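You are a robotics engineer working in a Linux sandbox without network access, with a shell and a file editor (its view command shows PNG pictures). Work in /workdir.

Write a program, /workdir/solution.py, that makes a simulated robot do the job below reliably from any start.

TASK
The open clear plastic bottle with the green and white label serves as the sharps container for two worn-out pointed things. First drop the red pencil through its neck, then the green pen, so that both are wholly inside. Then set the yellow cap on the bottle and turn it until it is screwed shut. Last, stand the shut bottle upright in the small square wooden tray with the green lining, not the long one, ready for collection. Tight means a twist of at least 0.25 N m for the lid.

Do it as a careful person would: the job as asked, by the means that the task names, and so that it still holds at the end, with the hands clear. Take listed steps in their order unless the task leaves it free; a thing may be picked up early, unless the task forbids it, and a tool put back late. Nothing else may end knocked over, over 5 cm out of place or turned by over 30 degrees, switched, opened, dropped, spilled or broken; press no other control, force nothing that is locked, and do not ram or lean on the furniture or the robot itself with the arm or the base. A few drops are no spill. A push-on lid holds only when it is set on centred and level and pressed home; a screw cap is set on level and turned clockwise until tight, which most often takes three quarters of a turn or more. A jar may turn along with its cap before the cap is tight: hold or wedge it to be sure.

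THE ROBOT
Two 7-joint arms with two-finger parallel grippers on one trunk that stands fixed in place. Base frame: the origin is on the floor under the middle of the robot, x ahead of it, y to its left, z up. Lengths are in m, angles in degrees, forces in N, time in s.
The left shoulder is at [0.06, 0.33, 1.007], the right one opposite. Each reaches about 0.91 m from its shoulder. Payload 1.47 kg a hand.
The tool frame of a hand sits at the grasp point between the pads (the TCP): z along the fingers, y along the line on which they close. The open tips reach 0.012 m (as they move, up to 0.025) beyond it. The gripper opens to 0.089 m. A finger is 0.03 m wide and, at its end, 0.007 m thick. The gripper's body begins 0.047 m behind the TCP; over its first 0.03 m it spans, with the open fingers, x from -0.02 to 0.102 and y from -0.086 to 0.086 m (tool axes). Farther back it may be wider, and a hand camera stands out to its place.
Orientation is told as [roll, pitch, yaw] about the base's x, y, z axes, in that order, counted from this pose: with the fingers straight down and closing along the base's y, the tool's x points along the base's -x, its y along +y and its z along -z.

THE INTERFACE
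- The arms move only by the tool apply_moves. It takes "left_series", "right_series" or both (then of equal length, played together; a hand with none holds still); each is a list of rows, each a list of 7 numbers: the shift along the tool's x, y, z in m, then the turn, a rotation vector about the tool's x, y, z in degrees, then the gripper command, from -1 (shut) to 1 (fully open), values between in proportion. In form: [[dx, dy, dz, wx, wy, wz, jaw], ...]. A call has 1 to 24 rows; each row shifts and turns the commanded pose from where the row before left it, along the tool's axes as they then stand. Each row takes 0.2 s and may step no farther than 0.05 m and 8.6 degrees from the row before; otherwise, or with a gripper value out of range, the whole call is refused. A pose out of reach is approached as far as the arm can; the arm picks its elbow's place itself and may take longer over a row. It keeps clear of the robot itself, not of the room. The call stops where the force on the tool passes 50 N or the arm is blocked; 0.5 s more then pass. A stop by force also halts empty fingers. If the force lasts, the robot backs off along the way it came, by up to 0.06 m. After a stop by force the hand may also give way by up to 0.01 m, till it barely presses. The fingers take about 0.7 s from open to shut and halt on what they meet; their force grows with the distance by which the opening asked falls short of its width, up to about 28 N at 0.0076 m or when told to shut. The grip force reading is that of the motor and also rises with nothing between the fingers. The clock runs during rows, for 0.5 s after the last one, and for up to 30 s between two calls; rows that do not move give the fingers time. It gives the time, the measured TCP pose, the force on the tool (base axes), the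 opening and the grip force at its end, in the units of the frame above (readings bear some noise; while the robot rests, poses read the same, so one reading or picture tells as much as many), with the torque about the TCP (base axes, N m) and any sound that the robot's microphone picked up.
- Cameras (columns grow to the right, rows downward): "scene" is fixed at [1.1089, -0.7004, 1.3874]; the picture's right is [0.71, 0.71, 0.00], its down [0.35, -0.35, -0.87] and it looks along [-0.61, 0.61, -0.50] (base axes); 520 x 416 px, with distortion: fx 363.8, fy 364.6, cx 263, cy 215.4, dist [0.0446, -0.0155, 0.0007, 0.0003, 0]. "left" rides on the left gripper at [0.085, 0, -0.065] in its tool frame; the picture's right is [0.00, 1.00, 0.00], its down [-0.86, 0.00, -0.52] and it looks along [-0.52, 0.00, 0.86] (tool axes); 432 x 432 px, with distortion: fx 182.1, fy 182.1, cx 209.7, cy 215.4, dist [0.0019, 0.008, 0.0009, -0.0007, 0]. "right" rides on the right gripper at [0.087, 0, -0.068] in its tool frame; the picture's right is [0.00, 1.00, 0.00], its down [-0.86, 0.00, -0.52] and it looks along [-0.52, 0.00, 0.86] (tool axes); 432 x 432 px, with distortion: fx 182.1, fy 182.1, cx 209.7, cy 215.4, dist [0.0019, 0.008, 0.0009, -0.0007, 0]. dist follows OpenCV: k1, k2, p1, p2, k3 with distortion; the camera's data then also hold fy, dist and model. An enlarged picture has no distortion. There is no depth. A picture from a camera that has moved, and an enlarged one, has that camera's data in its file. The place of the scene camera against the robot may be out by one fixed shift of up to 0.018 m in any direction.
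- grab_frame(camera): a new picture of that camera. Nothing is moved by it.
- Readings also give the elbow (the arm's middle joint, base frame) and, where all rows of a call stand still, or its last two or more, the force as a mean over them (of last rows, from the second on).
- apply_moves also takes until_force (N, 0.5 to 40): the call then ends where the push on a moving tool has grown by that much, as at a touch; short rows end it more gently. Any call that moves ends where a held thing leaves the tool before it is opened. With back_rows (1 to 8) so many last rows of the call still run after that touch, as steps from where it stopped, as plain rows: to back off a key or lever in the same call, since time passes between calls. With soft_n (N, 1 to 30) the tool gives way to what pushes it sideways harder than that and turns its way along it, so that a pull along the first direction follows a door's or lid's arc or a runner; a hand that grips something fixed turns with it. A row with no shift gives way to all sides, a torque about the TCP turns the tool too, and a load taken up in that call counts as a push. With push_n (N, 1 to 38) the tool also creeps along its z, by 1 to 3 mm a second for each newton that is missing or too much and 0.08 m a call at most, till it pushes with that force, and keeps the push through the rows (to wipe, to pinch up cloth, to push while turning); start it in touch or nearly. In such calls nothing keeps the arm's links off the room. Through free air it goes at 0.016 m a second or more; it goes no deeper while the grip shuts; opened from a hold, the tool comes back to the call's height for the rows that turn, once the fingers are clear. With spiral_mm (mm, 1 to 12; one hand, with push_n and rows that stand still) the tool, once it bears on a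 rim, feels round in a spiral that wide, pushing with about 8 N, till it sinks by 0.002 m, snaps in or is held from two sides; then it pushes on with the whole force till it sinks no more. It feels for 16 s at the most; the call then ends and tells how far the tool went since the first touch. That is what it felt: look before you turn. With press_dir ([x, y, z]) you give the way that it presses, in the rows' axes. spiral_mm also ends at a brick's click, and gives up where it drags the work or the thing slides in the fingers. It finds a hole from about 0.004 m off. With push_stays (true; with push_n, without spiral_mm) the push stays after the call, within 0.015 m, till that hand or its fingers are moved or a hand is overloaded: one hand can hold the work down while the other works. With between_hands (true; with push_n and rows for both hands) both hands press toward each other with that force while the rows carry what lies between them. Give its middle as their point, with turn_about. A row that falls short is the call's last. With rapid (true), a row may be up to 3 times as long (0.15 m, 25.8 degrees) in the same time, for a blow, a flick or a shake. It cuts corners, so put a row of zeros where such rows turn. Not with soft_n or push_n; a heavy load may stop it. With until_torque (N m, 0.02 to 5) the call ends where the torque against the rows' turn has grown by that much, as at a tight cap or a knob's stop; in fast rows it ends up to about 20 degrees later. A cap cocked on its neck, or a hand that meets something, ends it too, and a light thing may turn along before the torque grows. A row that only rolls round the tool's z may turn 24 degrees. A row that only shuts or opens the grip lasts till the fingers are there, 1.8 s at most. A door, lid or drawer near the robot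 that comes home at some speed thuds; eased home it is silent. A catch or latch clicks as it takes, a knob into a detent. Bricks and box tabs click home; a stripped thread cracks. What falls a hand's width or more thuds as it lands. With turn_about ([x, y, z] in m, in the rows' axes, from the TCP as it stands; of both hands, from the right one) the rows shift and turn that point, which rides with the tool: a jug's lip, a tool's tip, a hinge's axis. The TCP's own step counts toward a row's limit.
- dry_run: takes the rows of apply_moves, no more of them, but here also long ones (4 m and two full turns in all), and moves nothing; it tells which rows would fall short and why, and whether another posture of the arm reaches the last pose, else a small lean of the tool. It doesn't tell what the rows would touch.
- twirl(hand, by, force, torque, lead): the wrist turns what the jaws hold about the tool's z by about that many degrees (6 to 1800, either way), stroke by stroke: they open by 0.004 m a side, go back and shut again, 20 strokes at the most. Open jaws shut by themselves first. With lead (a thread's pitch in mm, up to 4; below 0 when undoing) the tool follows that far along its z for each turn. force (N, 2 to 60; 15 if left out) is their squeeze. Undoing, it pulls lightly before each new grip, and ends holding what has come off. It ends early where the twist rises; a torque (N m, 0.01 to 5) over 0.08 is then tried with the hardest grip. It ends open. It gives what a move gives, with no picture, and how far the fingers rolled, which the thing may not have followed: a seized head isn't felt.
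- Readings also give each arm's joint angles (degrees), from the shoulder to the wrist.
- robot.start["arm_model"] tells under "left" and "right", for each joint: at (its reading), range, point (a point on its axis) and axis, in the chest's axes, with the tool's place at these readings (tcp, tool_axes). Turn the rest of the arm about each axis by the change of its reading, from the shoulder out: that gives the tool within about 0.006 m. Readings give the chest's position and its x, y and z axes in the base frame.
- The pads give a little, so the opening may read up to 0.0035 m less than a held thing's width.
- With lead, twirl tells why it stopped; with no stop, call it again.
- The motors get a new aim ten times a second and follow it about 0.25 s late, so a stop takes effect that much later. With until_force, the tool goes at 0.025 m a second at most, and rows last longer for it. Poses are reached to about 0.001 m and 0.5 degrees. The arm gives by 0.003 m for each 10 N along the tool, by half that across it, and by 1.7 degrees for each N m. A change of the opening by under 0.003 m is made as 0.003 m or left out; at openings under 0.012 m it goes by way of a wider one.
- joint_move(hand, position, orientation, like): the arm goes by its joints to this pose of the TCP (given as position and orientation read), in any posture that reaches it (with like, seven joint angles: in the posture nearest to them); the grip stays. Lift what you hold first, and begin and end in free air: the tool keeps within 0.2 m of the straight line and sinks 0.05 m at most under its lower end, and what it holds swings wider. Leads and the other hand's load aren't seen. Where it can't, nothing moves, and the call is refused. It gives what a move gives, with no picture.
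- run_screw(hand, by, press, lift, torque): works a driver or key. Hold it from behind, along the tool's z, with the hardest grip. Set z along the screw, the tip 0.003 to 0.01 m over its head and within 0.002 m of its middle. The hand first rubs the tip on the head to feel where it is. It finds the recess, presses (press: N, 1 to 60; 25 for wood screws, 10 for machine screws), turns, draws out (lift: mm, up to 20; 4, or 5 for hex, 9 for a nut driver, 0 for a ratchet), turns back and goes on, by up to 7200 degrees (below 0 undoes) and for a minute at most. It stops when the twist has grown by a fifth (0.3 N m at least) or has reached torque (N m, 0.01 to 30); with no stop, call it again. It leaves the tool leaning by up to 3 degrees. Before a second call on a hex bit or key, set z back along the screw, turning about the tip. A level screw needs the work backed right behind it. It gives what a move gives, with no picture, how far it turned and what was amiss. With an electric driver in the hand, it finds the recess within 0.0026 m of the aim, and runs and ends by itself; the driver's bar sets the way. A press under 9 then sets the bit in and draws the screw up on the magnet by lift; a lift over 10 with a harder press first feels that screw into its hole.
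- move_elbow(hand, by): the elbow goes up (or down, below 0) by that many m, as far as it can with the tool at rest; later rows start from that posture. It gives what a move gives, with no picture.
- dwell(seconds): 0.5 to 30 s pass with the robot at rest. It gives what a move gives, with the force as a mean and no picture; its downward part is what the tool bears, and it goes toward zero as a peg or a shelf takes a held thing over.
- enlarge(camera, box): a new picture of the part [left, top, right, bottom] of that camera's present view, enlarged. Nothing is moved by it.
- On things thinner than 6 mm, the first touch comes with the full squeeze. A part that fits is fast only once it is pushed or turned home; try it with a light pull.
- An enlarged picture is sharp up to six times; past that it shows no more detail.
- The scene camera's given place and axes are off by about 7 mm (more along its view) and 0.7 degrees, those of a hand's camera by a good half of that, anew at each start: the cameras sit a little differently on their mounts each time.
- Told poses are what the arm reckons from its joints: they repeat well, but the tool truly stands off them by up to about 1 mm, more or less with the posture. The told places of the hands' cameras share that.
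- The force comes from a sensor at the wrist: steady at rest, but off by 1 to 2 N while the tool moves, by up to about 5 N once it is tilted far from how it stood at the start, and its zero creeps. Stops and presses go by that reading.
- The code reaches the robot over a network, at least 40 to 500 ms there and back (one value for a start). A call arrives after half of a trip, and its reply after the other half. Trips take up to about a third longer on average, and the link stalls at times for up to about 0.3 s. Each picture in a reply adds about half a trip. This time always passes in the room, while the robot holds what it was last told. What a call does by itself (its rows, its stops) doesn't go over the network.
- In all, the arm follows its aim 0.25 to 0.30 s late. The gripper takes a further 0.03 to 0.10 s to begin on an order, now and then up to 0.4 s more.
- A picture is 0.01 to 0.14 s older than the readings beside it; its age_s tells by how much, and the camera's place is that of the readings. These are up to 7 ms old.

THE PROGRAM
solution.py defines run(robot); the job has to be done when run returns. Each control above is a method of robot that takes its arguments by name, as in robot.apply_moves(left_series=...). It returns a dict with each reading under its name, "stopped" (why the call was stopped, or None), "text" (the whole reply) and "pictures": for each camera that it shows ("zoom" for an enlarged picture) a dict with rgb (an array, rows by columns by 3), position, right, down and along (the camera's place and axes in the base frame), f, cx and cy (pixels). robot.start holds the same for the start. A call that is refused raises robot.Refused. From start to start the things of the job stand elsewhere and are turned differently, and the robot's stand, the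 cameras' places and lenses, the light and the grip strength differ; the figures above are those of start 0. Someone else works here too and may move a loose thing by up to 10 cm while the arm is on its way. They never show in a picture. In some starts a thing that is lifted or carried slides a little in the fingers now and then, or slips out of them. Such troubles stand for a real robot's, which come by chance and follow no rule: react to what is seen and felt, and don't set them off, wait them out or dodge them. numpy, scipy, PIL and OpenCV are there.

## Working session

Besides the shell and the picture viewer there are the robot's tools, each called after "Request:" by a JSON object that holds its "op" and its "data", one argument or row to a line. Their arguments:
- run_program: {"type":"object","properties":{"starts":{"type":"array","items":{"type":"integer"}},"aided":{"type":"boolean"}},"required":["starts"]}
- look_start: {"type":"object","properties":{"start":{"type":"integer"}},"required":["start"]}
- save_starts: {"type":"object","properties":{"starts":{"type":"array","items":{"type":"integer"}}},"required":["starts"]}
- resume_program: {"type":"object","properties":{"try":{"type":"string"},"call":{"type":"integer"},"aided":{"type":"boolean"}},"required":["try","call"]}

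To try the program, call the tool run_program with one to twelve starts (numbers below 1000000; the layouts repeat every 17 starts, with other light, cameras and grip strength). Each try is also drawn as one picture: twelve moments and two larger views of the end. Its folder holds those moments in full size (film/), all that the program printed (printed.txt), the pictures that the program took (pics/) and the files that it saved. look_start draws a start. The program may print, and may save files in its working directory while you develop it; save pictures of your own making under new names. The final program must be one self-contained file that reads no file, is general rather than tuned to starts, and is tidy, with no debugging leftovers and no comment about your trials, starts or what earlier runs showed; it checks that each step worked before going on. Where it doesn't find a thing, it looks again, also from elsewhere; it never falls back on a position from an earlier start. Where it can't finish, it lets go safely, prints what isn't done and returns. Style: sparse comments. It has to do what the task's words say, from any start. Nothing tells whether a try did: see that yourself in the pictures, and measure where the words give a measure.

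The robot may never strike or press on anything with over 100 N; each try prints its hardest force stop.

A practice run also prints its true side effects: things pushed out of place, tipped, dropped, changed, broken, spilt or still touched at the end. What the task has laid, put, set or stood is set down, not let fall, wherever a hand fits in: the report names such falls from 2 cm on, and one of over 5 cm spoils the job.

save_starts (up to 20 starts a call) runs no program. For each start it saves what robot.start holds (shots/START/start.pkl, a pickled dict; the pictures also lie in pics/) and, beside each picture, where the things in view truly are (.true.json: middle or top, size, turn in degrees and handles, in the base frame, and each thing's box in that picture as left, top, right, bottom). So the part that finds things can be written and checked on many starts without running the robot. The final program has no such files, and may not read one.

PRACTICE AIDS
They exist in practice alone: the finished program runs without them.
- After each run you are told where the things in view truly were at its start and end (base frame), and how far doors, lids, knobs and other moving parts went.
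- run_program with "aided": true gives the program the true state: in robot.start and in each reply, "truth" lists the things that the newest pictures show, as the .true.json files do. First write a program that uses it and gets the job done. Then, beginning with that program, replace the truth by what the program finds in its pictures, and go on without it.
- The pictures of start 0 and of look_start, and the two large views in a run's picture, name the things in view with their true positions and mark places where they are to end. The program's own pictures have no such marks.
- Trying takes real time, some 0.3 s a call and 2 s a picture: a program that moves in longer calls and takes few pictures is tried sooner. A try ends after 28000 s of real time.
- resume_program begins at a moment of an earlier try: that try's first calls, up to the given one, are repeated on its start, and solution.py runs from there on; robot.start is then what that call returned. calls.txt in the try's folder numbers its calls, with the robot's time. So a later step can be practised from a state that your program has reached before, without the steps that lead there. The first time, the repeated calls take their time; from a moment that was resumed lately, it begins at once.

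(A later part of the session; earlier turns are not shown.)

```bash
cd /workdir/dev/src; cat p3.py
```

```text
class Rig:
    """The two arms and their cameras."""

    def __init__(self, robot):
        self.robot = robot
        self.state = dict(robot.start)
        self.jaw = {h: 1.0 for h in HANDS}
        self.mount = {h: np.zeros(6) for h in HANDS}
        self.sightings = {h: [] for h in HANDS}
        self.shoulder, self.lens, self.white, self.yaw = {}, {}, {}, {}
        for h in HANDS:
            picture = robot.start['pictures'][h]
            self.shoulder[h] = np.add(self.state['chest position'], self.state['arm_model'][h]['point'][0])
            self.yaw[h] = self.unwound(h, self.position(h), self.state[h + '_orientation'][2])
            # The pale gripper body at the picture's foot serves as the white reference.
            body = np.median(picture['rgb'][400:, 130:300].reshape(-1, 3), 0) + 1.0
            self.white[h] = body / body[1]
            axes = self.axes(h)
            self.lens[h] = dict(picture, position=axes.T @ (picture['position'] - self.position(h)),
                                **{k: axes.T @ picture[k] for k in ('right', 'down', 'along')})

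    def call(self, control, **arguments):
        reply = getattr(self.robot, control)(**arguments)
        self.state.update(reply)
        note.time, note.calls = reply.get('time', note.time), note.calls + 1  #dbg
        if 'heard' in reply['text']: note([l for l in reply['text'].split('\n') if 'heard' in l])  #dbg
        return reply

    def position(self, hand):
        return np.array(self.state[hand + '_position'], float)

    def axes(self, hand):
        return Rotation.from_euler('xyz', self.state[hand + '_orientation'], degrees=True).as_matrix() @ POINT_DOWN

    def gap(self, hand):
        return self.state[hand + '_finger_gap']

    def pose(self, hand):
        axes = self.axes(hand)
        lean = np.degrees(np.arccos(np.clip(-axes[2, 2], -1, 1))) * heading(bearing(axes[:, 2]))[:2]
        yaw = bearing(swing(lean).T @ -axes[:, 0])
        return np.r_[self.position(hand), self.yaw[hand] + wrap(yaw - self.yaw[hand]), lean]

    def outward(self, hand, point):
        return bearing((point[..., :2] - self.shoulder[hand][:2]).T)

    def nearer(self, point):
        return min(HANDS, key=lambda h: apart(point, self.shoulder[h]))

    def upright(self, hand, point, yaw):
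        return pose(point, self.unwound(hand, point, yaw))

    def unwound(self, hand, point, yaw, margin=0):
        """The yaw as the wrist can take it: its one turn begins and ends facing outward."""
        out = self.outward(hand, point)
        return out + np.clip((yaw - out) % 360, margin, 360 - margin)

    def stretch(self, hand, q):
        """How far the wrist is from the shoulder at this pose."""
        fingers = tool_axes(q)[:, 2]
        arm = q[:3] - 0.247 * fingers - self.shoulder[hand]
        along = arm @ fingers
        return np.hypot(along, np.linalg.norm(arm - along * fingers) - 0.076)

    def within_reach(self, hand, q):
        q = q.copy()
        while self.stretch(hand, q) > 0.632 and np.hypot(*q[4:]) < 60:
            q[4:] += 0.5 * heading(self.outward(hand, q))[:2]
        return q

    def track(self, hand, stops, step):
        poses, last = [], self.pose(hand)
        for q in stops:
            shift, turn = np.linalg.norm((q - last)[:3]), np.linalg.norm((q - last)[3:])
            count = int(max(shift / step, turn / 7.5)) + 1
            poses += [self.within_reach(hand, last + (q - last) * (i + 1) / count) for i in range(count)]
            last = q
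        return poses

    def play(self, routes, step=0.04, **options):
        """Takes each hand through its poses; gives why it was stopped, if it was."""
        tracks = {h: self.track(h, stops, step) for h, stops in routes.items()}
        total, done = max(map(len, tracks.values())), 0
        while done < total:
            last = {h: self.pose(h) for h in tracks}
            rows, count = {h: [] for h in tracks}, 0
            while done < total and count < 24:
                goal = {h: t[min(done, len(t) - 1)] for h, t in tracks.items()}
                share = min(row_share(last[h], goal[h]) for h in tracks)
                for h in tracks:
                    q = last[h] + share * (goal[h] - last[h])
                    rows[h].append(row(last[h], q) + [self.jaw[h]])
                    last[h] = q
                done, count = done + (share == 1), count + 1
            stopped = self.call('apply_moves', **{h + '_series': r for h, r in rows.items()}, **options)['stopped']
            for h in tracks:
                self.rewind(h, last[h], stopped)
            if stopped:
                return stopped
        return None

    def rewind(self, hand, aim, stopped):
        self.yaw[hand] = self.yaw[hand] if stopped else aim[3]
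        self.yaw[hand] = self.pose(hand)[3]

    def move(self, hand, *stops, **options):
        stopped = self.play({hand: stops}, **options)
        miss = self.pose(hand) - self.within_reach(hand, stops[-1])  #dbg
        note(f"move {hand} {np.round(stops[-1], 3).tolist()} miss {np.round(miss * [1e3, 1e3, 1e3, 1, 1, 1], 1).tolist()} j {np.round(self.state[hand + '_joint angles']).astype(int).tolist()} {stopped or ''}")  #dbg
        return stopped

    def roll(self, hand, yaw):
        """Turns the hand about its own axis."""
        by = self.pose(hand)[3] - yaw
        count = int(abs(by) / 20) + 1
        stopped = self.call('apply_moves', **{hand + '_series': [[0, 0, 0, 0, 0, by / count, self.jaw[hand]]] * count})['stopped']
        self.rewind(hand, [0, 0, 0, yaw], stopped)

    def set_gap(self, hand, gap):
        self.jaw[hand] = float(np.clip(2 * gap / FULL_GAP - 1, -1, 1))

    def grip(self, hand, gap):
        self.set_gap(hand, gap)
        return self.call('apply_moves', **{hand + '_series': [[0, 0, 0, 0, 0, 0, self.jaw[hand]]]})

    def picture(self, hand, box):
        return self.call('enlarge', camera=hand, box=[int(v) for v in box])['pictures']['zoom']

    def view(self, hand, picture):
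        return View(picture, self.mount[hand], self.white[hand])

    def look(self, hand, point, radius):
        """An enlarged view of the ball of this radius about the point."""
        lens = self.lens[hand]
        seen = self.axes(hand).T @ (point - self.position(hand)) - lens['position']
        u, v, depth = (seen @ lens[k] for k in ('right', 'down', 'along'))
        depth = max(depth, 0.02)
        size = lens['rgb'].shape[0]
        half = int(np.clip(lens['f'] * radius * np.linalg.norm(seen) / depth ** 2, size / 12, size / 2))
        u, v = np.clip([lens['cx'] + lens['f'] * u / depth, lens['cy'] + lens['f'] * v / depth], half, size - half)
        return self.view(hand, self.picture(hand, [u - half, v - half, u + half, v + half]))

    def panorama(self, hand):
        """Two enlarged pictures side by side, of all that the camera sees past the fingers."""
        size = len(self.lens[hand]['rgb']) // 2
        halves = [self.picture(hand, [u, 30, u + size, 30 + size]) for u in (0, size)]
        return self.view(hand, dict(halves[0], rgb=np.hstack([half['rgb'] for half in halves])))

    def calibrate(self, hand, sights):
        """Corrects the camera's mount from several sights (view, point) of one thing at a known height.

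        Gives the thing's place, or None if the sights disagree.
        """
        groups = self.sightings[hand] + [sights]

        def hits(mount, group):
            for view, point in group:
                eye, axes = view.camera(mount)
                ray = axes @ view.axes.T @ (point - view.eye)
                yield eye + ray * (point[2] - eye[2]) / ray[2], ray / np.linalg.norm(ray)

        def scatter(mount, group):
            points, rays = map(np.array, zip(*hits(mount, group)))
            centre = np.average(points, 0, rays[:, 2] ** 2)
            return centre, np.cross(points - centre, rays).ravel()

        spread = np.array([0.002, 0.002, 0.005, 0.004, 0.004, 0.004])
        fit = least_squares(lambda m: np.concatenate([m / spread] + [scatter(m, g)[1] / 0.0004 for g in groups]),
                            self.mount[hand], x_scale=spread)
        note('calib', hand, np.round(fit.x[:3] * 1e3, 1), np.round(np.degrees(fit.x[3:]), 2), 'cost', round(fit.cost, 1), scatter(fit.x, sights)[0], np.round(scatter(fit.x, sights)[1] * 1e3, 1))  #dbg
        if fit.cost > 12 + 3 * len(groups):
            return None
        self.sightings[hand], self.mount[hand] = groups, fit.x
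        return scatter(fit.x, sights)[0]

    def viewpoint(self, hand, eye, yaw, lean=0.0, toward=0.0):
        """The pose that puts the hand's camera at eye."""
        q = pose(eye, yaw, lean, toward)
        q[:3] -= tool_axes(q) @ self.lens[hand]['position']
        q[3] = self.unwound(hand, q, yaw)
        return q


def row(a, b):
    axes = tool_axes(a)
    turn = Rotation.from_matrix(axes.T @ tool_axes(b)).as_rotvec(degrees=True)
    return [float(v) for v in np.r_[axes.T @ (b - a)[:3], turn]]


def row_share(a, b):
    """The part of the way from a to b that one row can take."""
    share = 1
    while True:
        step = row(a, a + share * (b - a))
        if np.linalg.norm(step[:3]) < 0.049 and np.linalg.norm(step[3:]) < 8.5:
            return share
        share *= 0.8
```

```bash
cd /workdir/dev/src; cat p4.py; cat ../build.sh; cat ../lg.py
```

```text
def hand_outline(point, yaw, gap):
    """Circles (centre, radius) that cover a hand pointing down, as seen from above."""
    ahead, aside = heading(yaw), (gap / 2 + 0.022) * heading(yaw + 90)
    return [(point, 0.05), (point - 0.075 * ahead, 0.035), (point + 0.03 * ahead, 0.03),
            (point + aside, 0.025), (point - aside, 0.025)]


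def holder_outline(bottle, approach):
    """The same for the bottle with a hand that holds it from the side."""
    return [(bottle - back * heading(approach), radius)
            for back, radius in ((0, 0.05), (0.04, 0.085), (0.12, 0.06), (0.2, 0.06), (0.28, 0.06))]


def room(these, those):
    return np.min([apart(a, b) - r - s for a, r in these for b, s in those], 0)


class Job:
    def __init__(self, robot):
        self.rig = Rig(robot)
        self.bottle = None
        self.views = []
        self.table_points = []
        self.taken_from = {}
        self.inside = []

    # Getting about

    def parking(self, hand):
        point = np.array([0.42, 0.43 * SIDE[hand], TRAVEL + 0.1])
        turned = self.rig.pose(hand)[3] - self.rig.outward(hand, self.rig.position(hand))
        return pose(point, self.rig.outward(hand, point) + np.clip(turned, 30, 330))

    def way_out(self, hand):
        """Poses that take a hand clear of what it was working on."""
        q, stops = self.rig.pose(hand), []
        if np.hypot(*q[4:]) > 60 and self.bottle is not None and apart(q, self.bottle) < 0.11:
            q = np.r_[q[:3] - (0.12 - apart(q, self.bottle)) * heading(bearing(q[4:])), q[3:]]
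            stops.append(q)
        clear = TRAVEL + 0.06 * (np.hypot(*q[4:]) > 60)
        if q[2] < clear - 0.005:
            stops.append(np.r_[q[:2], clear, q[3:]])
        return stops

    def park(self, *hands):
        self.rig.play({h: self.way_out(h) + [self.parking(h)] for h in hands})

    def travel(self, hand, *stops):
        if self.rig.move(hand, *stops):
            raise Trouble(f'the {hand} arm was blocked')
        miss = self.rig.pose(hand) - self.rig.within_reach(hand, stops[-1])
        if np.linalg.norm(miss[:3]) > 0.01 or np.linalg.norm(miss[3:]) > 10:
            raise Trouble(f'the {hand} arm could not reach its place')

    def settle(self, hand, q):
        """Takes out what a move has left over."""
        self.rig.move(hand, q, q)

    def lower(self, hand, q, force):
        """Moves slowly to the pose or to the first touch; gives by how much it stopped short in height."""
        self.rig.move(hand, q, step=0.005, until_force=force)
        return self.rig.position(hand)[2] - q[2]

    def let_go(self):
        """Sets down what the hands hold where it was taken from, opens them and parks them."""
        rig = self.rig
        for hand, q in list(self.taken_from.items()):
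            if rig.gap(hand) > 0.003:
                if apart(rig.position(hand), q) > 0.01:
                    above = np.r_[q[:2], max(TRAVEL, q[2] + 0.03), q[3:]]
                    rig.move(hand, *self.way_out(hand), above, np.r_[q[:2], q[2] + 0.03, q[3:]])
                self.lower(hand, q, 3)
            rig.grip(hand, rig.gap(hand) + 0.025)
            del self.taken_from[hand]
        for hand in sorted(HANDS, key=lambda h: -rig.position(h)[2]):
            if rig.gap(hand) > 0.05:
                rig.grip(hand, FULL_GAP)
            self.park(hand)

    # Finding things

    def survey(self, finder):
        """Looks the table over with both hands, from other places too, until finder(views) finds its thing."""
        rig, views = self.rig, []
        for x, y, z, yaw in ((0.6, 0.19, 1.18, 5), (0.52, 0.3, 1.2, 0), (0.62, 0.16, 1.12, 80), (0.5, 0.18, 1.15, 180)):
            rig.play({h: self.way_out(h) + 2 * [rig.upright(h, np.array([x, y * SIDE[h], z]), yaw * SIDE[h])] for h in HANDS})
            views = self.views = [rig.panorama(h) for h in HANDS] + views
            self.bottle = find_ring(views, WORK_AREA)
            note('survey', self.bottle, best_place.score)  #dbg
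            if self.bottle is not None and finder(views) is not None:
                return
        raise Trouble('the bottle was not found' if self.bottle is None else 'a thing was not found')

    def find(self, finder):
        """Where the last survey shows a thing; if it does not, a new one is made."""
        found = finder(self.views) if self.views else None
        if found is None:
            self.survey(finder)
            found = finder(self.views)
        return found

    def find_near(self, hand, finder, guess, size):
        """A close look for a thing, and a wider one if it has been moved; gives the view and what was found."""
        for reach in (0.01, 0.13):
            view = self.rig.look(hand, guess, size + reach)
            found = finder([view], around(guess, 0.003 + reach))
            note('near', hand, finder.__name__, reach, found, getattr(best_place, 'score', 0), getattr(view, 'share', 0), getattr(view, 'swell', 0))  #dbg
            if found is not None:
                return view, found
        raise Trouble('a thing was no longer where it had been seen')

    def sight_ring(self, hand, viewpoint):
        """Looks at the neck from viewpoint(bottle), and follows the bottle if it has been moved."""
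        for _ in range(4):
            q = viewpoint(self.bottle)
            self.travel(hand, q, q)
            view, found = self.find_near(hand, find_ring, self.bottle, RING_RADIUS + 0.005)
            moved, self.bottle = apart(found, self.bottle), found
            if moved < 0.012 and view.pixel_size(found) < 0.0004:
                return view, found
        raise Trouble('the bottle would not be found twice in one place')

    def over_neck(self, hand, turned):
        def viewpoint(bottle):
            q = self.rig.within_reach(hand, pose(at(bottle, TRAVEL), self.rig.outward(hand, bottle) + turned))
            return np.r_[bottle - (TRAVEL - RING) * tool_axes(q)[:, 2], q[3:]]
        return viewpoint

    def approach(self, hand, bottle):
        """The heading along which this hand comes at the bottle from the side."""
        far = np.clip((apart(bottle, self.rig.shoulder[hand]) - 0.8) / 0.08, 0, 1)
        return self.rig.outward(hand, bottle) - SIDE[hand] * (45 - 25 * far)

    def beside_neck(self, hand):
        """The viewpoint from which this hand watches the other one work at the neck."""
        def viewpoint(bottle):
            way = self.approach(OTHER[hand], bottle) - 90 * SIDE[hand]
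            out = self.rig.outward(hand, bottle - 0.12 * heading(way))
            way = out + SIDE[hand] * max(SIDE[hand] * wrap(way - out), 18)
            return self.rig.viewpoint(hand, bottle - 0.24 * heading(way) + 0.14 * UP, way, 46, way)
        return viewpoint

    def measure_neck(self, hand, turns, and_beside=False):
        """Finds the bottle's axis from two opposite looks, which also correct the hand's camera."""
        for _ in range(3):
            sights = [self.sight_ring(hand, self.over_neck(hand, turns[0]))]
            self.rig.roll(hand, self.rig.pose(hand)[3] + turns[1] - turns[0])
            sights.append(self.sight_ring(hand, self.over_neck(hand, turns[1])))
            if and_beside:
                sights.append(self.sight_ring(hand, self.beside_neck(hand)))
            found = self.rig.calibrate(hand, sights)
            if found is not None:
                self.bottle = found
                return
        raise Trouble("the bottle's place could not be measured")

    # Carrying the bottle

    def take_bottle(self, hand, goal):
        """Grips the bottle by its neck, leaning outward far enough to reach the goal with it."""
        rig = self.rig
        rig.set_gap(hand, 0.06)
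        if not rig.sightings[hand]:
            self.measure_neck(hand, (60, 240))
        for _ in range(4):
            toward = rig.outward(hand, max(goal, self.bottle, key=lambda p: apart(p, rig.shoulder[hand])))
            lean = 12
            while lean < 50 and max(rig.stretch(hand, pose(at(p, MOUTH + 0.035), 0, lean, toward))
                                    for p in (goal, self.bottle)) > 0.62:
                lean += 2
            tilt = pose(goal, toward + 180, lean, toward)[3:]
            fingers = tool_axes(np.r_[goal, tilt])[:, 2]
            self.sight_ring(hand, lambda bottle: np.r_[bottle - 0.075 * fingers, tilt])
            q = np.r_[self.bottle - 0.016 * fingers, tilt]
            if rig.stretch(hand, q + [0, 0, 0.035, 0, 0, 0]) < 0.63:
                break
        self.travel(hand, q - np.r_[0.025 * fingers, 0, 0, 0])
        if self.lower(hand, q, 3) > 0.004:
            raise Trouble('the fingers met something on their way to the neck')
        self.settle(hand, q)
        rig.grip(hand, 0.0)
        self.taken_from[hand] = q
        note('neck gap', rig.gap(hand))  #dbg
        self.check_grip(hand, 0.026, 0.038, 'bottle')
        return q

    def check_grip(self, hand, least, most, name):
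        if not least < self.rig.gap(hand) < most:
            raise Trouble(f'the {name} is not in the fingers')

    def carry_bottle(self, hand, held, goal):
        """Lifts the bottle gripped at the pose held a little and carries it over the goal."""
        q = held + np.r_[(goal - self.bottle)[:2], 0.032, 0, 0, 0]
        self.rig.move(hand, np.r_[self.rig.position(hand)[:2], q[2:]], q, q, step=0.02)
        self.check_grip(hand, 0.026, 0.038, 'bottle')
        return q

    def set_bottle_down(self, hand, held, goal):
        rig = self.rig
        q = held + np.r_[(goal - self.bottle)[:2], goal[2] - TABLE, 0, 0, 0]
        short = self.lower(hand, q - [0, 0, 0.004, 0, 0, 0], 1.5) - 0.004
        note('set down', short, rig.gap(hand), rig.state[hand + '_wrist_force'])  #dbg
        self.check_grip(hand, 0.026, 0.038, 'bottle')
        if short > 0.007:
            raise Trouble('the bottle came down on something')
        rig.grip(hand, 0.06)
        del self.taken_from[hand]
        self.bottle = at(goal, RING)
        self.travel(hand, rig.pose(hand) - np.r_[0.07 * rig.axes(hand)[:, 2], 0, 0, 0])

    def suits_capping(self, places, cap):
        """Whether one hand could hold the bottle at these places while the other fetches the cap and turns it."""
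        hand = self.rig.nearer(cap)
        held = holder_outline(places, self.approach(OTHER[hand], places))
        free = np.max([room(hand_outline(cap, yaw, 0.055), held) for yaw in range(0, 360, 30)], 0)
        return ((free > 0.005) & (np.abs(apart(places, self.rig.shoulder[hand]) - 0.5) < 0.135)
                & (apart(places, self.rig.shoulder[OTHER[hand]]) < 0.82))

    def make_room(self, suits):
        """Stands the bottle on a bare place that suits the next step, unless its own does."""
        if suits(self.bottle):
            return
        rig = self.rig
        self.survey(lambda views: views)
        grid, bare = bare_reach(self.views, WORK_AREA)
        grid, bare = grid[::2, ::2].reshape(-1, 3), bare[::2, ::2].ravel()
        cap, tray = find_cap(self.views, WORK_AREA), find_tray(self.views, WORK_AREA)
        known = np.array([p[:2] for p in self.table_points + [self.bottle, cap, tray] if p is not None], np.float32)
        hull = cv2.convexHull(known)
        places = grid[bare > BOTTLE_RADIUS + 0.01]
        places = places[[cv2.pointPolygonTest(hull, p[:2].tolist(), True) > -0.03 for p in places]]
        margin = [0.012 * heading(a) for a in range(0, 360, 60)]
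        places = places[np.all([suits(places + m) for m in margin], 0)]
        if not len(places):
            raise Trouble('there is no bare place for the bottle')
        cost = apart(places, self.bottle)
        if cap is not None:
            cost += 0.3 * ~np.all([self.suits_capping(places + m, cap) for m in margin], 0)
        goal = places[cost.argmin()]
        note('relocate', self.bottle, goal, len(places))  #dbg
        hand = min(HANDS, key=lambda h: max(apart(p, rig.shoulder[h]) for p in (goal, self.bottle)))
        self.park(OTHER[hand])
        held = self.take_bottle(hand, goal)
        self.carry_bottle(hand, held, goal)
        self.set_bottle_down(hand, held, goal)
        self.park(hand)

    # The pencil and the pen

    def grasp_pose(self, hand, stick, tip, way):
        point = at(tip - stick.grip * way, TABLE + 0.0262)
        return pose(point, self.rig.unwound(hand, point, bearing(way) + 180, margin=6))

    def pick_stick(self, stick):
        """Takes the stick with its point toward the hand's camera; gives the hand."""
        rig = self.rig

        def suits(bottle):
            return room(hand_outline(q[:3], q[3], 0.03), [(bottle, BOTTLE_RADIUS)]) > 0.01

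        tip, way = self.find(lambda views: find_lying(views, WORK_AREA, stick, self.bottle))
        self.table_points += [tip, tip - stick.length * way]
        hand = 'left' if apart(tip - stick.grip * way, rig.shoulder['right']) > 0.71 and tip[1] > 0 else 'right'
        q = self.grasp_pose(hand, stick, tip, way)
        self.make_room(suits)
        if not any(len(group) > 2 for group in rig.sightings[OTHER[hand]]):
            self.park(hand)
            self.measure_neck(OTHER[hand], (240, 60)[::SIDE[OTHER[hand]]], and_beside=True)
        self.park(OTHER[hand])
        rig.set_gap(hand, 0.03)
        self.travel(hand, *self.way_out(hand), np.r_[q[:2], TRAVEL, q[3:]])
        for heights in 3 * [(0.13, 0.045)]:
            for height in heights:
                if not suits(self.bottle):
                    raise Trouble(f'the {stick.name} lies too near the bottle')
                self.travel(hand, q + [0, 0, height, 0, 0, 0])
                middle = tip - stick.length / 2 * way
                view = rig.look(hand, middle, 0.2 if height > 0.1 else 0.11)
                found = find_lying([view], around(middle, 0.2), stick, self.bottle, tip)
                note('stick', stick.name, found, find_lying.dbg[:4])  #dbg
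                if found is None:
                    raise Trouble(f'the {stick.name} was no longer where it had been seen')
                (tip, way), before = found, q
                q = self.grasp_pose(hand, stick, tip, way)
                if apart(q, before) > 0.02 or abs(q[3] - before[3]) > 15:
                    self.travel(hand, *self.way_out(hand), np.r_[q[:2], TRAVEL, q[3:]])
                    break
            else:
                break
        self.travel(hand, q + [0, 0, 0.018, 0, 0, 0])
        short = self.lower(hand, q, 4)
        if short > 0.003:
            raise Trouble(f'the fingers met something on their way to the {stick.name}')
        self.settle(hand, q)
        rig.grip(hand, 0.0)
        self.taken_from[hand] = q
        note('picked', short, rig.gap(hand), rig.state[hand + '_wrist_force'])  #dbg
        self.check_grip(hand, 0.003, 0.016, stick.name)
        self.travel(hand, np.r_[q[:2], TRAVEL, q[3:]])
        self.check_grip(hand, 0.003, 0.016, stick.name)
        return hand

    def sight_stick(self, hand, stick, tip, way):
        """The other hand's sight of the neck and of the held stick: its tip and direction in the tool's frame."""
        rig = self.rig
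        origin, axes = rig.position(hand), rig.axes(hand)
        view = rig.look(OTHER[hand], origin + axes @ (tip - 0.075 * way) - 0.015 * UP, 0.115)
        middle = origin + axes @ (tip - sum(stick.band) / 2 * way)
        plane = np.array([axes @ way, axes @ np.cross(way, [0, 1, 0])])
        for score, middle, along in bands(view, stick, middle, plane, [(-0.13, 0.13), (-0.06, 0.06)], range(-40, 41, 2)):
            note('held', round(float(score), 2), view.share, axes.T @ (middle + sum(stick.band) / 2 * along - origin), axes.T @ along)  #dbg
            return view, axes.T @ (middle + sum(stick.band) / 2 * along - origin), axes.T @ along
        raise Trouble(f'the {stick.name} was not seen in the fingers')

    def drop_in(self, stick):
        rig = self.rig
        hand = self.pick_stick(stick)
        watcher = OTHER[hand]
        tip, way = np.array([stick.grip, 0, 0.0262 - stick.radius]), np.array([1.0, 0, 0])

        def over_mouth(height, back=0.0):
            toward = self.approach(hand, self.bottle)
            q = pose(self.bottle, 0, 90 - np.degrees(np.arctan2(way[2], way[0])), toward)
            q[3] = rig.unwound(hand, self.bottle, toward)
            q[:3] = at(self.bottle, MOUTH + height) - back * heading(toward) - tool_axes(q) @ tip
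            return q

        ready = over_mouth(0.025, 0.1)
        self.travel(hand, np.r_[ready[:4], 0, 0], ready)
        self.check_grip(hand, 0.003, 0.016, stick.name)
        for _ in range(3):
            self.sight_ring(watcher, self.beside_neck(watcher))
            self.travel(hand, over_mouth(0.02))
            view, tip, way = self.sight_stick(hand, stick, tip, way)
            seen = find_ring([view], around(self.bottle, 0.01))
            note('ring', seen, self.bottle)  #dbg
            if seen is not None and apart(seen, self.bottle) < 0.004:
                break
            self.travel(hand, over_mouth(0.025, 0.1))
        else:
            raise Trouble('the bottle would not stay in one place')
        self.settle(hand, over_mouth(0.008))
        depth = min(0.05, tip[0] - 0.04)
        short = self.lower(hand, over_mouth(-depth), 2.5)
        view, tip, way = self.sight_stick(hand, stick, tip, way)
        seen = find_ring([view], around(self.bottle, 0.01))
        point, along = rig.position(hand) + rig.axes(hand) @ tip, rig.axes(hand) @ way
        through = point + along * (MOUTH - point[2]) / along[2]
        note('inserted', short, seen, self.bottle, point, through)  #dbg
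        if seen is None or point[2] > MOUTH - 0.015 or apart(through, seen) > 0.011:
            rig.move(hand, over_mouth(0.025), step=0.01)
            raise Trouble(f'the {stick.name} did not enter the neck')
        rig.grip(hand, 0.04)
        del self.taken_from[hand]
        self.travel(hand, *self.way_out(hand))
        view = rig.look(watcher, at(self.bottle, MOUTH), 0.1)
        across = heading(bearing(self.bottle - view.eye) + 90)
        above = at(self.bottle, MOUTH + 0.004) + np.linspace(0, 0.012, 6)[:, None, None] * UP
        shown = view.sample(view.colour[stick.colour], above + np.linspace(-0.012, 0.012, 25)[:, None] * across).mean(0)
        note('after', shown.max(), np.median(shown))  #dbg
        if shown.max() - np.median(shown) > 0.2:
            raise Trouble(f'the {stick.name} sticks out of the neck')
        self.inside.append(stick)
        self.park(watcher)

    # The cap

    def hold_bottle(self, hand):
        """Grips the bottle's body from the side while the other hand watches it."""
        rig = self.rig

        def beside(back, z=TABLE + 0.115):
            toward = self.approach(hand, self.bottle)
            return pose(at(self.bottle - back * heading(toward), z), rig.unwound(hand, self.bottle, toward), 70, toward)

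        rig.set_gap(hand, FULL_GAP)
        for _ in range(3):
            self.travel(hand, *self.way_out(hand), beside(0.13, TRAVEL + 0.04))
            before = self.bottle
            for back in (0.13, 0.07, None):
                self.sight_ring(OTHER[hand], self.beside_neck(OTHER[hand]))
                if apart(self.bottle, before) > 0.008 or back is None:
                    break
                self.travel(hand, beside(back))
            if apart(self.bottle, before) <= 0.008:
                break
        else:
            raise Trouble('the bottle would not stay in one place')
        rig.move(hand, beside(0.008), step=0.015)
        self.settle(hand, beside(0.008))
        rig.grip(hand, 0.054)
        note('hold', rig.gap(hand), rig.state[hand + '_wrist_force'])  #dbg
        self.check_grip(hand, 0.058, 0.068, 'bottle')

    def pick_cap(self, hand, cap):
        rig = self.rig
        held = holder_outline(self.bottle, self.approach(OTHER[hand], self.bottle))
        rig.set_gap(hand, 0.052)
        for _ in range(3):
            out = rig.outward(hand, cap)
            yaw = max(out + np.arange(30, 331, 15), key=lambda y: min(room(hand_outline(cap, y, 0.052), held), 0.03)
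                      - abs(y - out - 160) / 30000)
            if room(hand_outline(cap, yaw, 0.052), held) < 0:
                raise Trouble('the cap lies too near the bottle')
            self.travel(hand, *self.way_out(hand), pose(at(cap, TRAVEL), yaw))
            before = cap
            for height in (0.16, 0.07):
                q = pose(at(cap, TABLE + height), yaw)
                self.travel(hand, q, q)
                cap = self.find_near(hand, find_cap, cap, CAP_RADIUS + 0.008)[1]
                if apart(cap, before) > 0.02:
                    break
            else:
                break
        q = pose(at(cap, TABLE + 0.0275), yaw)
        self.travel(hand, q + [0, 0, 0.018, 0, 0, 0])
        if self.lower(hand, q, 4) > 0.003:
            raise Trouble('the fingers met something on their way to the cap')
        self.settle(hand, q)
        rig.grip(hand, 0.0)
        self.taken_from[hand] = q
        note('cap picked', rig.gap(hand), rig.pose(hand) - q)  #dbg
        self.check_grip(hand, 0.027, 0.035, 'cap')
        self.travel(hand, np.r_[q[:2], TRAVEL, q[3:]])
        self.check_grip(hand, 0.027, 0.035, 'cap')

    def sight_cap(self, hand):
        """The middle of the held cap's lower edge, from the TCP."""
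        rig = self.rig
        guess = rig.position(hand) - 0.0275 * UP
        view = rig.look(hand, guess + 0.006 * UP, 0.028)
        found = fit_round(view, guess, CAP_RADIUS, guess[2], spread=70)
        note('held cap', found is not None and rig.axes(hand).T @ (found - rig.position(hand)), view.share, view.swell)  #dbg
        if found is None:
            raise Trouble('the cap sits badly in the fingers')
        return found - rig.position(hand)

    def twist(self, hand):
        return self.rig.state[hand + '_ft_torque'][2]

    def turn_cap(self, hand, degrees, rows, **options):
        reply = self.rig.call('apply_moves', **{hand + '_series': [[0, 0, 0, 0, 0, degrees, -1]] * rows}, **options)
        self.rig.rewind(hand, None, True)
        note('turn', np.round(self.rig.pose(hand), 4), self.rig.state[hand + '_wrist_force'], self.rig.state[hand + '_ft_torque'], self.rig.gap(hand), reply['stopped'])  #dbg
        return reply['stopped']

    def tighten(self, hand):
        """Turns the cap clockwise, taking it anew when the wrist runs out, until it is tight."""
        rig = self.rig
        out, idle, start = rig.outward(hand, self.bottle), self.twist(hand), rig.position(hand)[2]
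        for _ in range(90):
            left, twist = rig.pose(hand)[3] - out - 15, self.twist(hand) - idle
            if twist > TIGHT:
                return start - rig.position(hand)[2]
            if left < 8:
                rig.grip(hand, 0.045)
                rig.roll(hand, out + 255)
                rig.grip(hand, 0.0)
                self.check_grip(hand, 0.027, 0.036, 'cap')
            elif twist > 0.08:
                self.turn_cap(hand, float(np.clip((TIGHT + 0.03 - twist) / 0.025, 1, 6)), 1)
            else:
                self.turn_cap(hand, 5, int(min(left / 5, 24)), push_n=4, until_torque=0.1)
        raise Trouble('the cap would not get tight')

    def screw_cap_on(self):
        rig = self.rig
        cap = self.find(lambda views: find_cap(views, WORK_AREA))
        self.make_room(lambda places: self.suits_capping(places, cap))
        hand = rig.nearer(cap)
        self.park(hand)
        self.hold_bottle(OTHER[hand])
        self.pick_cap(hand, cap)
        self.measure_neck(hand, (160, 340))
        offset = self.sight_cap(hand)
        q = pose(at(self.bottle, MOUTH + 0.006) - offset, rig.pose(hand)[3])
        self.travel(hand, q)
        self.settle(hand, q)
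        rig.look(hand, self.bottle, 0.035)  #dbg
        short = self.lower(hand, q - [0, 0, 0.018, 0, 0, 0], 3)
        note('seated', short, rig.position(hand), rig.state[hand + '_wrist_force'])  #dbg
        if short > 0.009:
            raise Trouble('the cap did not go over the neck')
        del self.taken_from[hand]
        sunk = self.tighten(hand)
        note('tight', sunk, rig.position(hand))  #dbg
        rig.grip(hand, 0.055)
        self.travel(hand, *self.way_out(hand))
        rig.grip(OTHER[hand], FULL_GAP)
        self.park(OTHER[hand])

    # The tray

    def stand_in_tray(self):
        rig = self.rig
        tray = self.find(lambda views: find_tray(views, WORK_AREA))
        hand = min(HANDS, key=lambda h: max(apart(p, rig.shoulder[h]) for p in (tray, self.bottle)))
        held = self.take_bottle(hand, tray)
        for _ in range(3):
            aside = heading(bearing(self.bottle - tray))
            self.carry_bottle(hand, held, tray + 0.095 * aside)
            before, tray = tray, self.find_near(hand, find_tray, tray, 0.06)[1]
            if apart(tray, before) < 0.02:
                break
        self.settle(hand, self.carry_bottle(hand, held, tray))
        self.set_bottle_down(hand, held, tray)
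        rig.look(hand, tray, 0.1)  #dbg
        self.park(hand)

    def run(self):
        steps = [('drop the pencil in', lambda: self.drop_in(PENCIL)), ('drop the pen in', lambda: self.drop_in(PEN)),
                 ('screw the cap on', self.screw_cap_on), ('stand the bottle in the tray', self.stand_in_tray)]
        for done, (name, step) in enumerate(steps):
            for _ in range(ATTEMPTS):
                try:
                    step()
                    note('DONE', name)  #dbg
                    break
                except (Trouble, self.rig.robot.Refused) as trouble:
                    print(f'Could not {name}: {trouble}.')
                    note('TROUBLE', name, trouble)  #dbg
                    self.let_go()
                    self.views = []
            else:
                print('Not done:', ', '.join(name for name, _ in steps[done:]) + '.')
                return


def run(robot):
    Job(robot).run()
#!/bin/bash
cd /workdir/dev/src
if [ "$1" = final ]; then cat p1.py p2.py p3.py p4.py | grep -v '#dbg$' > /workdir/solution.py; else cat p1.py p2.py p3.py p4.py "$@" > /workdir/solution.py; fi
cd /workdir && python3 -B -c "import solution" && wc -l solution.py
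import sys,re
f=sys.argv[1]; a=float(sys.argv[2]) if len(sys.argv)>2 else 0; b=float(sys.argv[3]) if len(sys.argv)>3 else 1e9; allm=len(sys.argv)>4
for l in open(f'/workdir/runs/{f}/log.txt'):
    t=float(l.split('#')[0])
    if not a<=t<=b: continue
    if ' move ' in l and not allm and l.strip().endswith(']'): continue
    print(re.sub(r'\s+',' ',l.replace('array','').replace('np.float32','').replace('np.float64',''))[:230])
```

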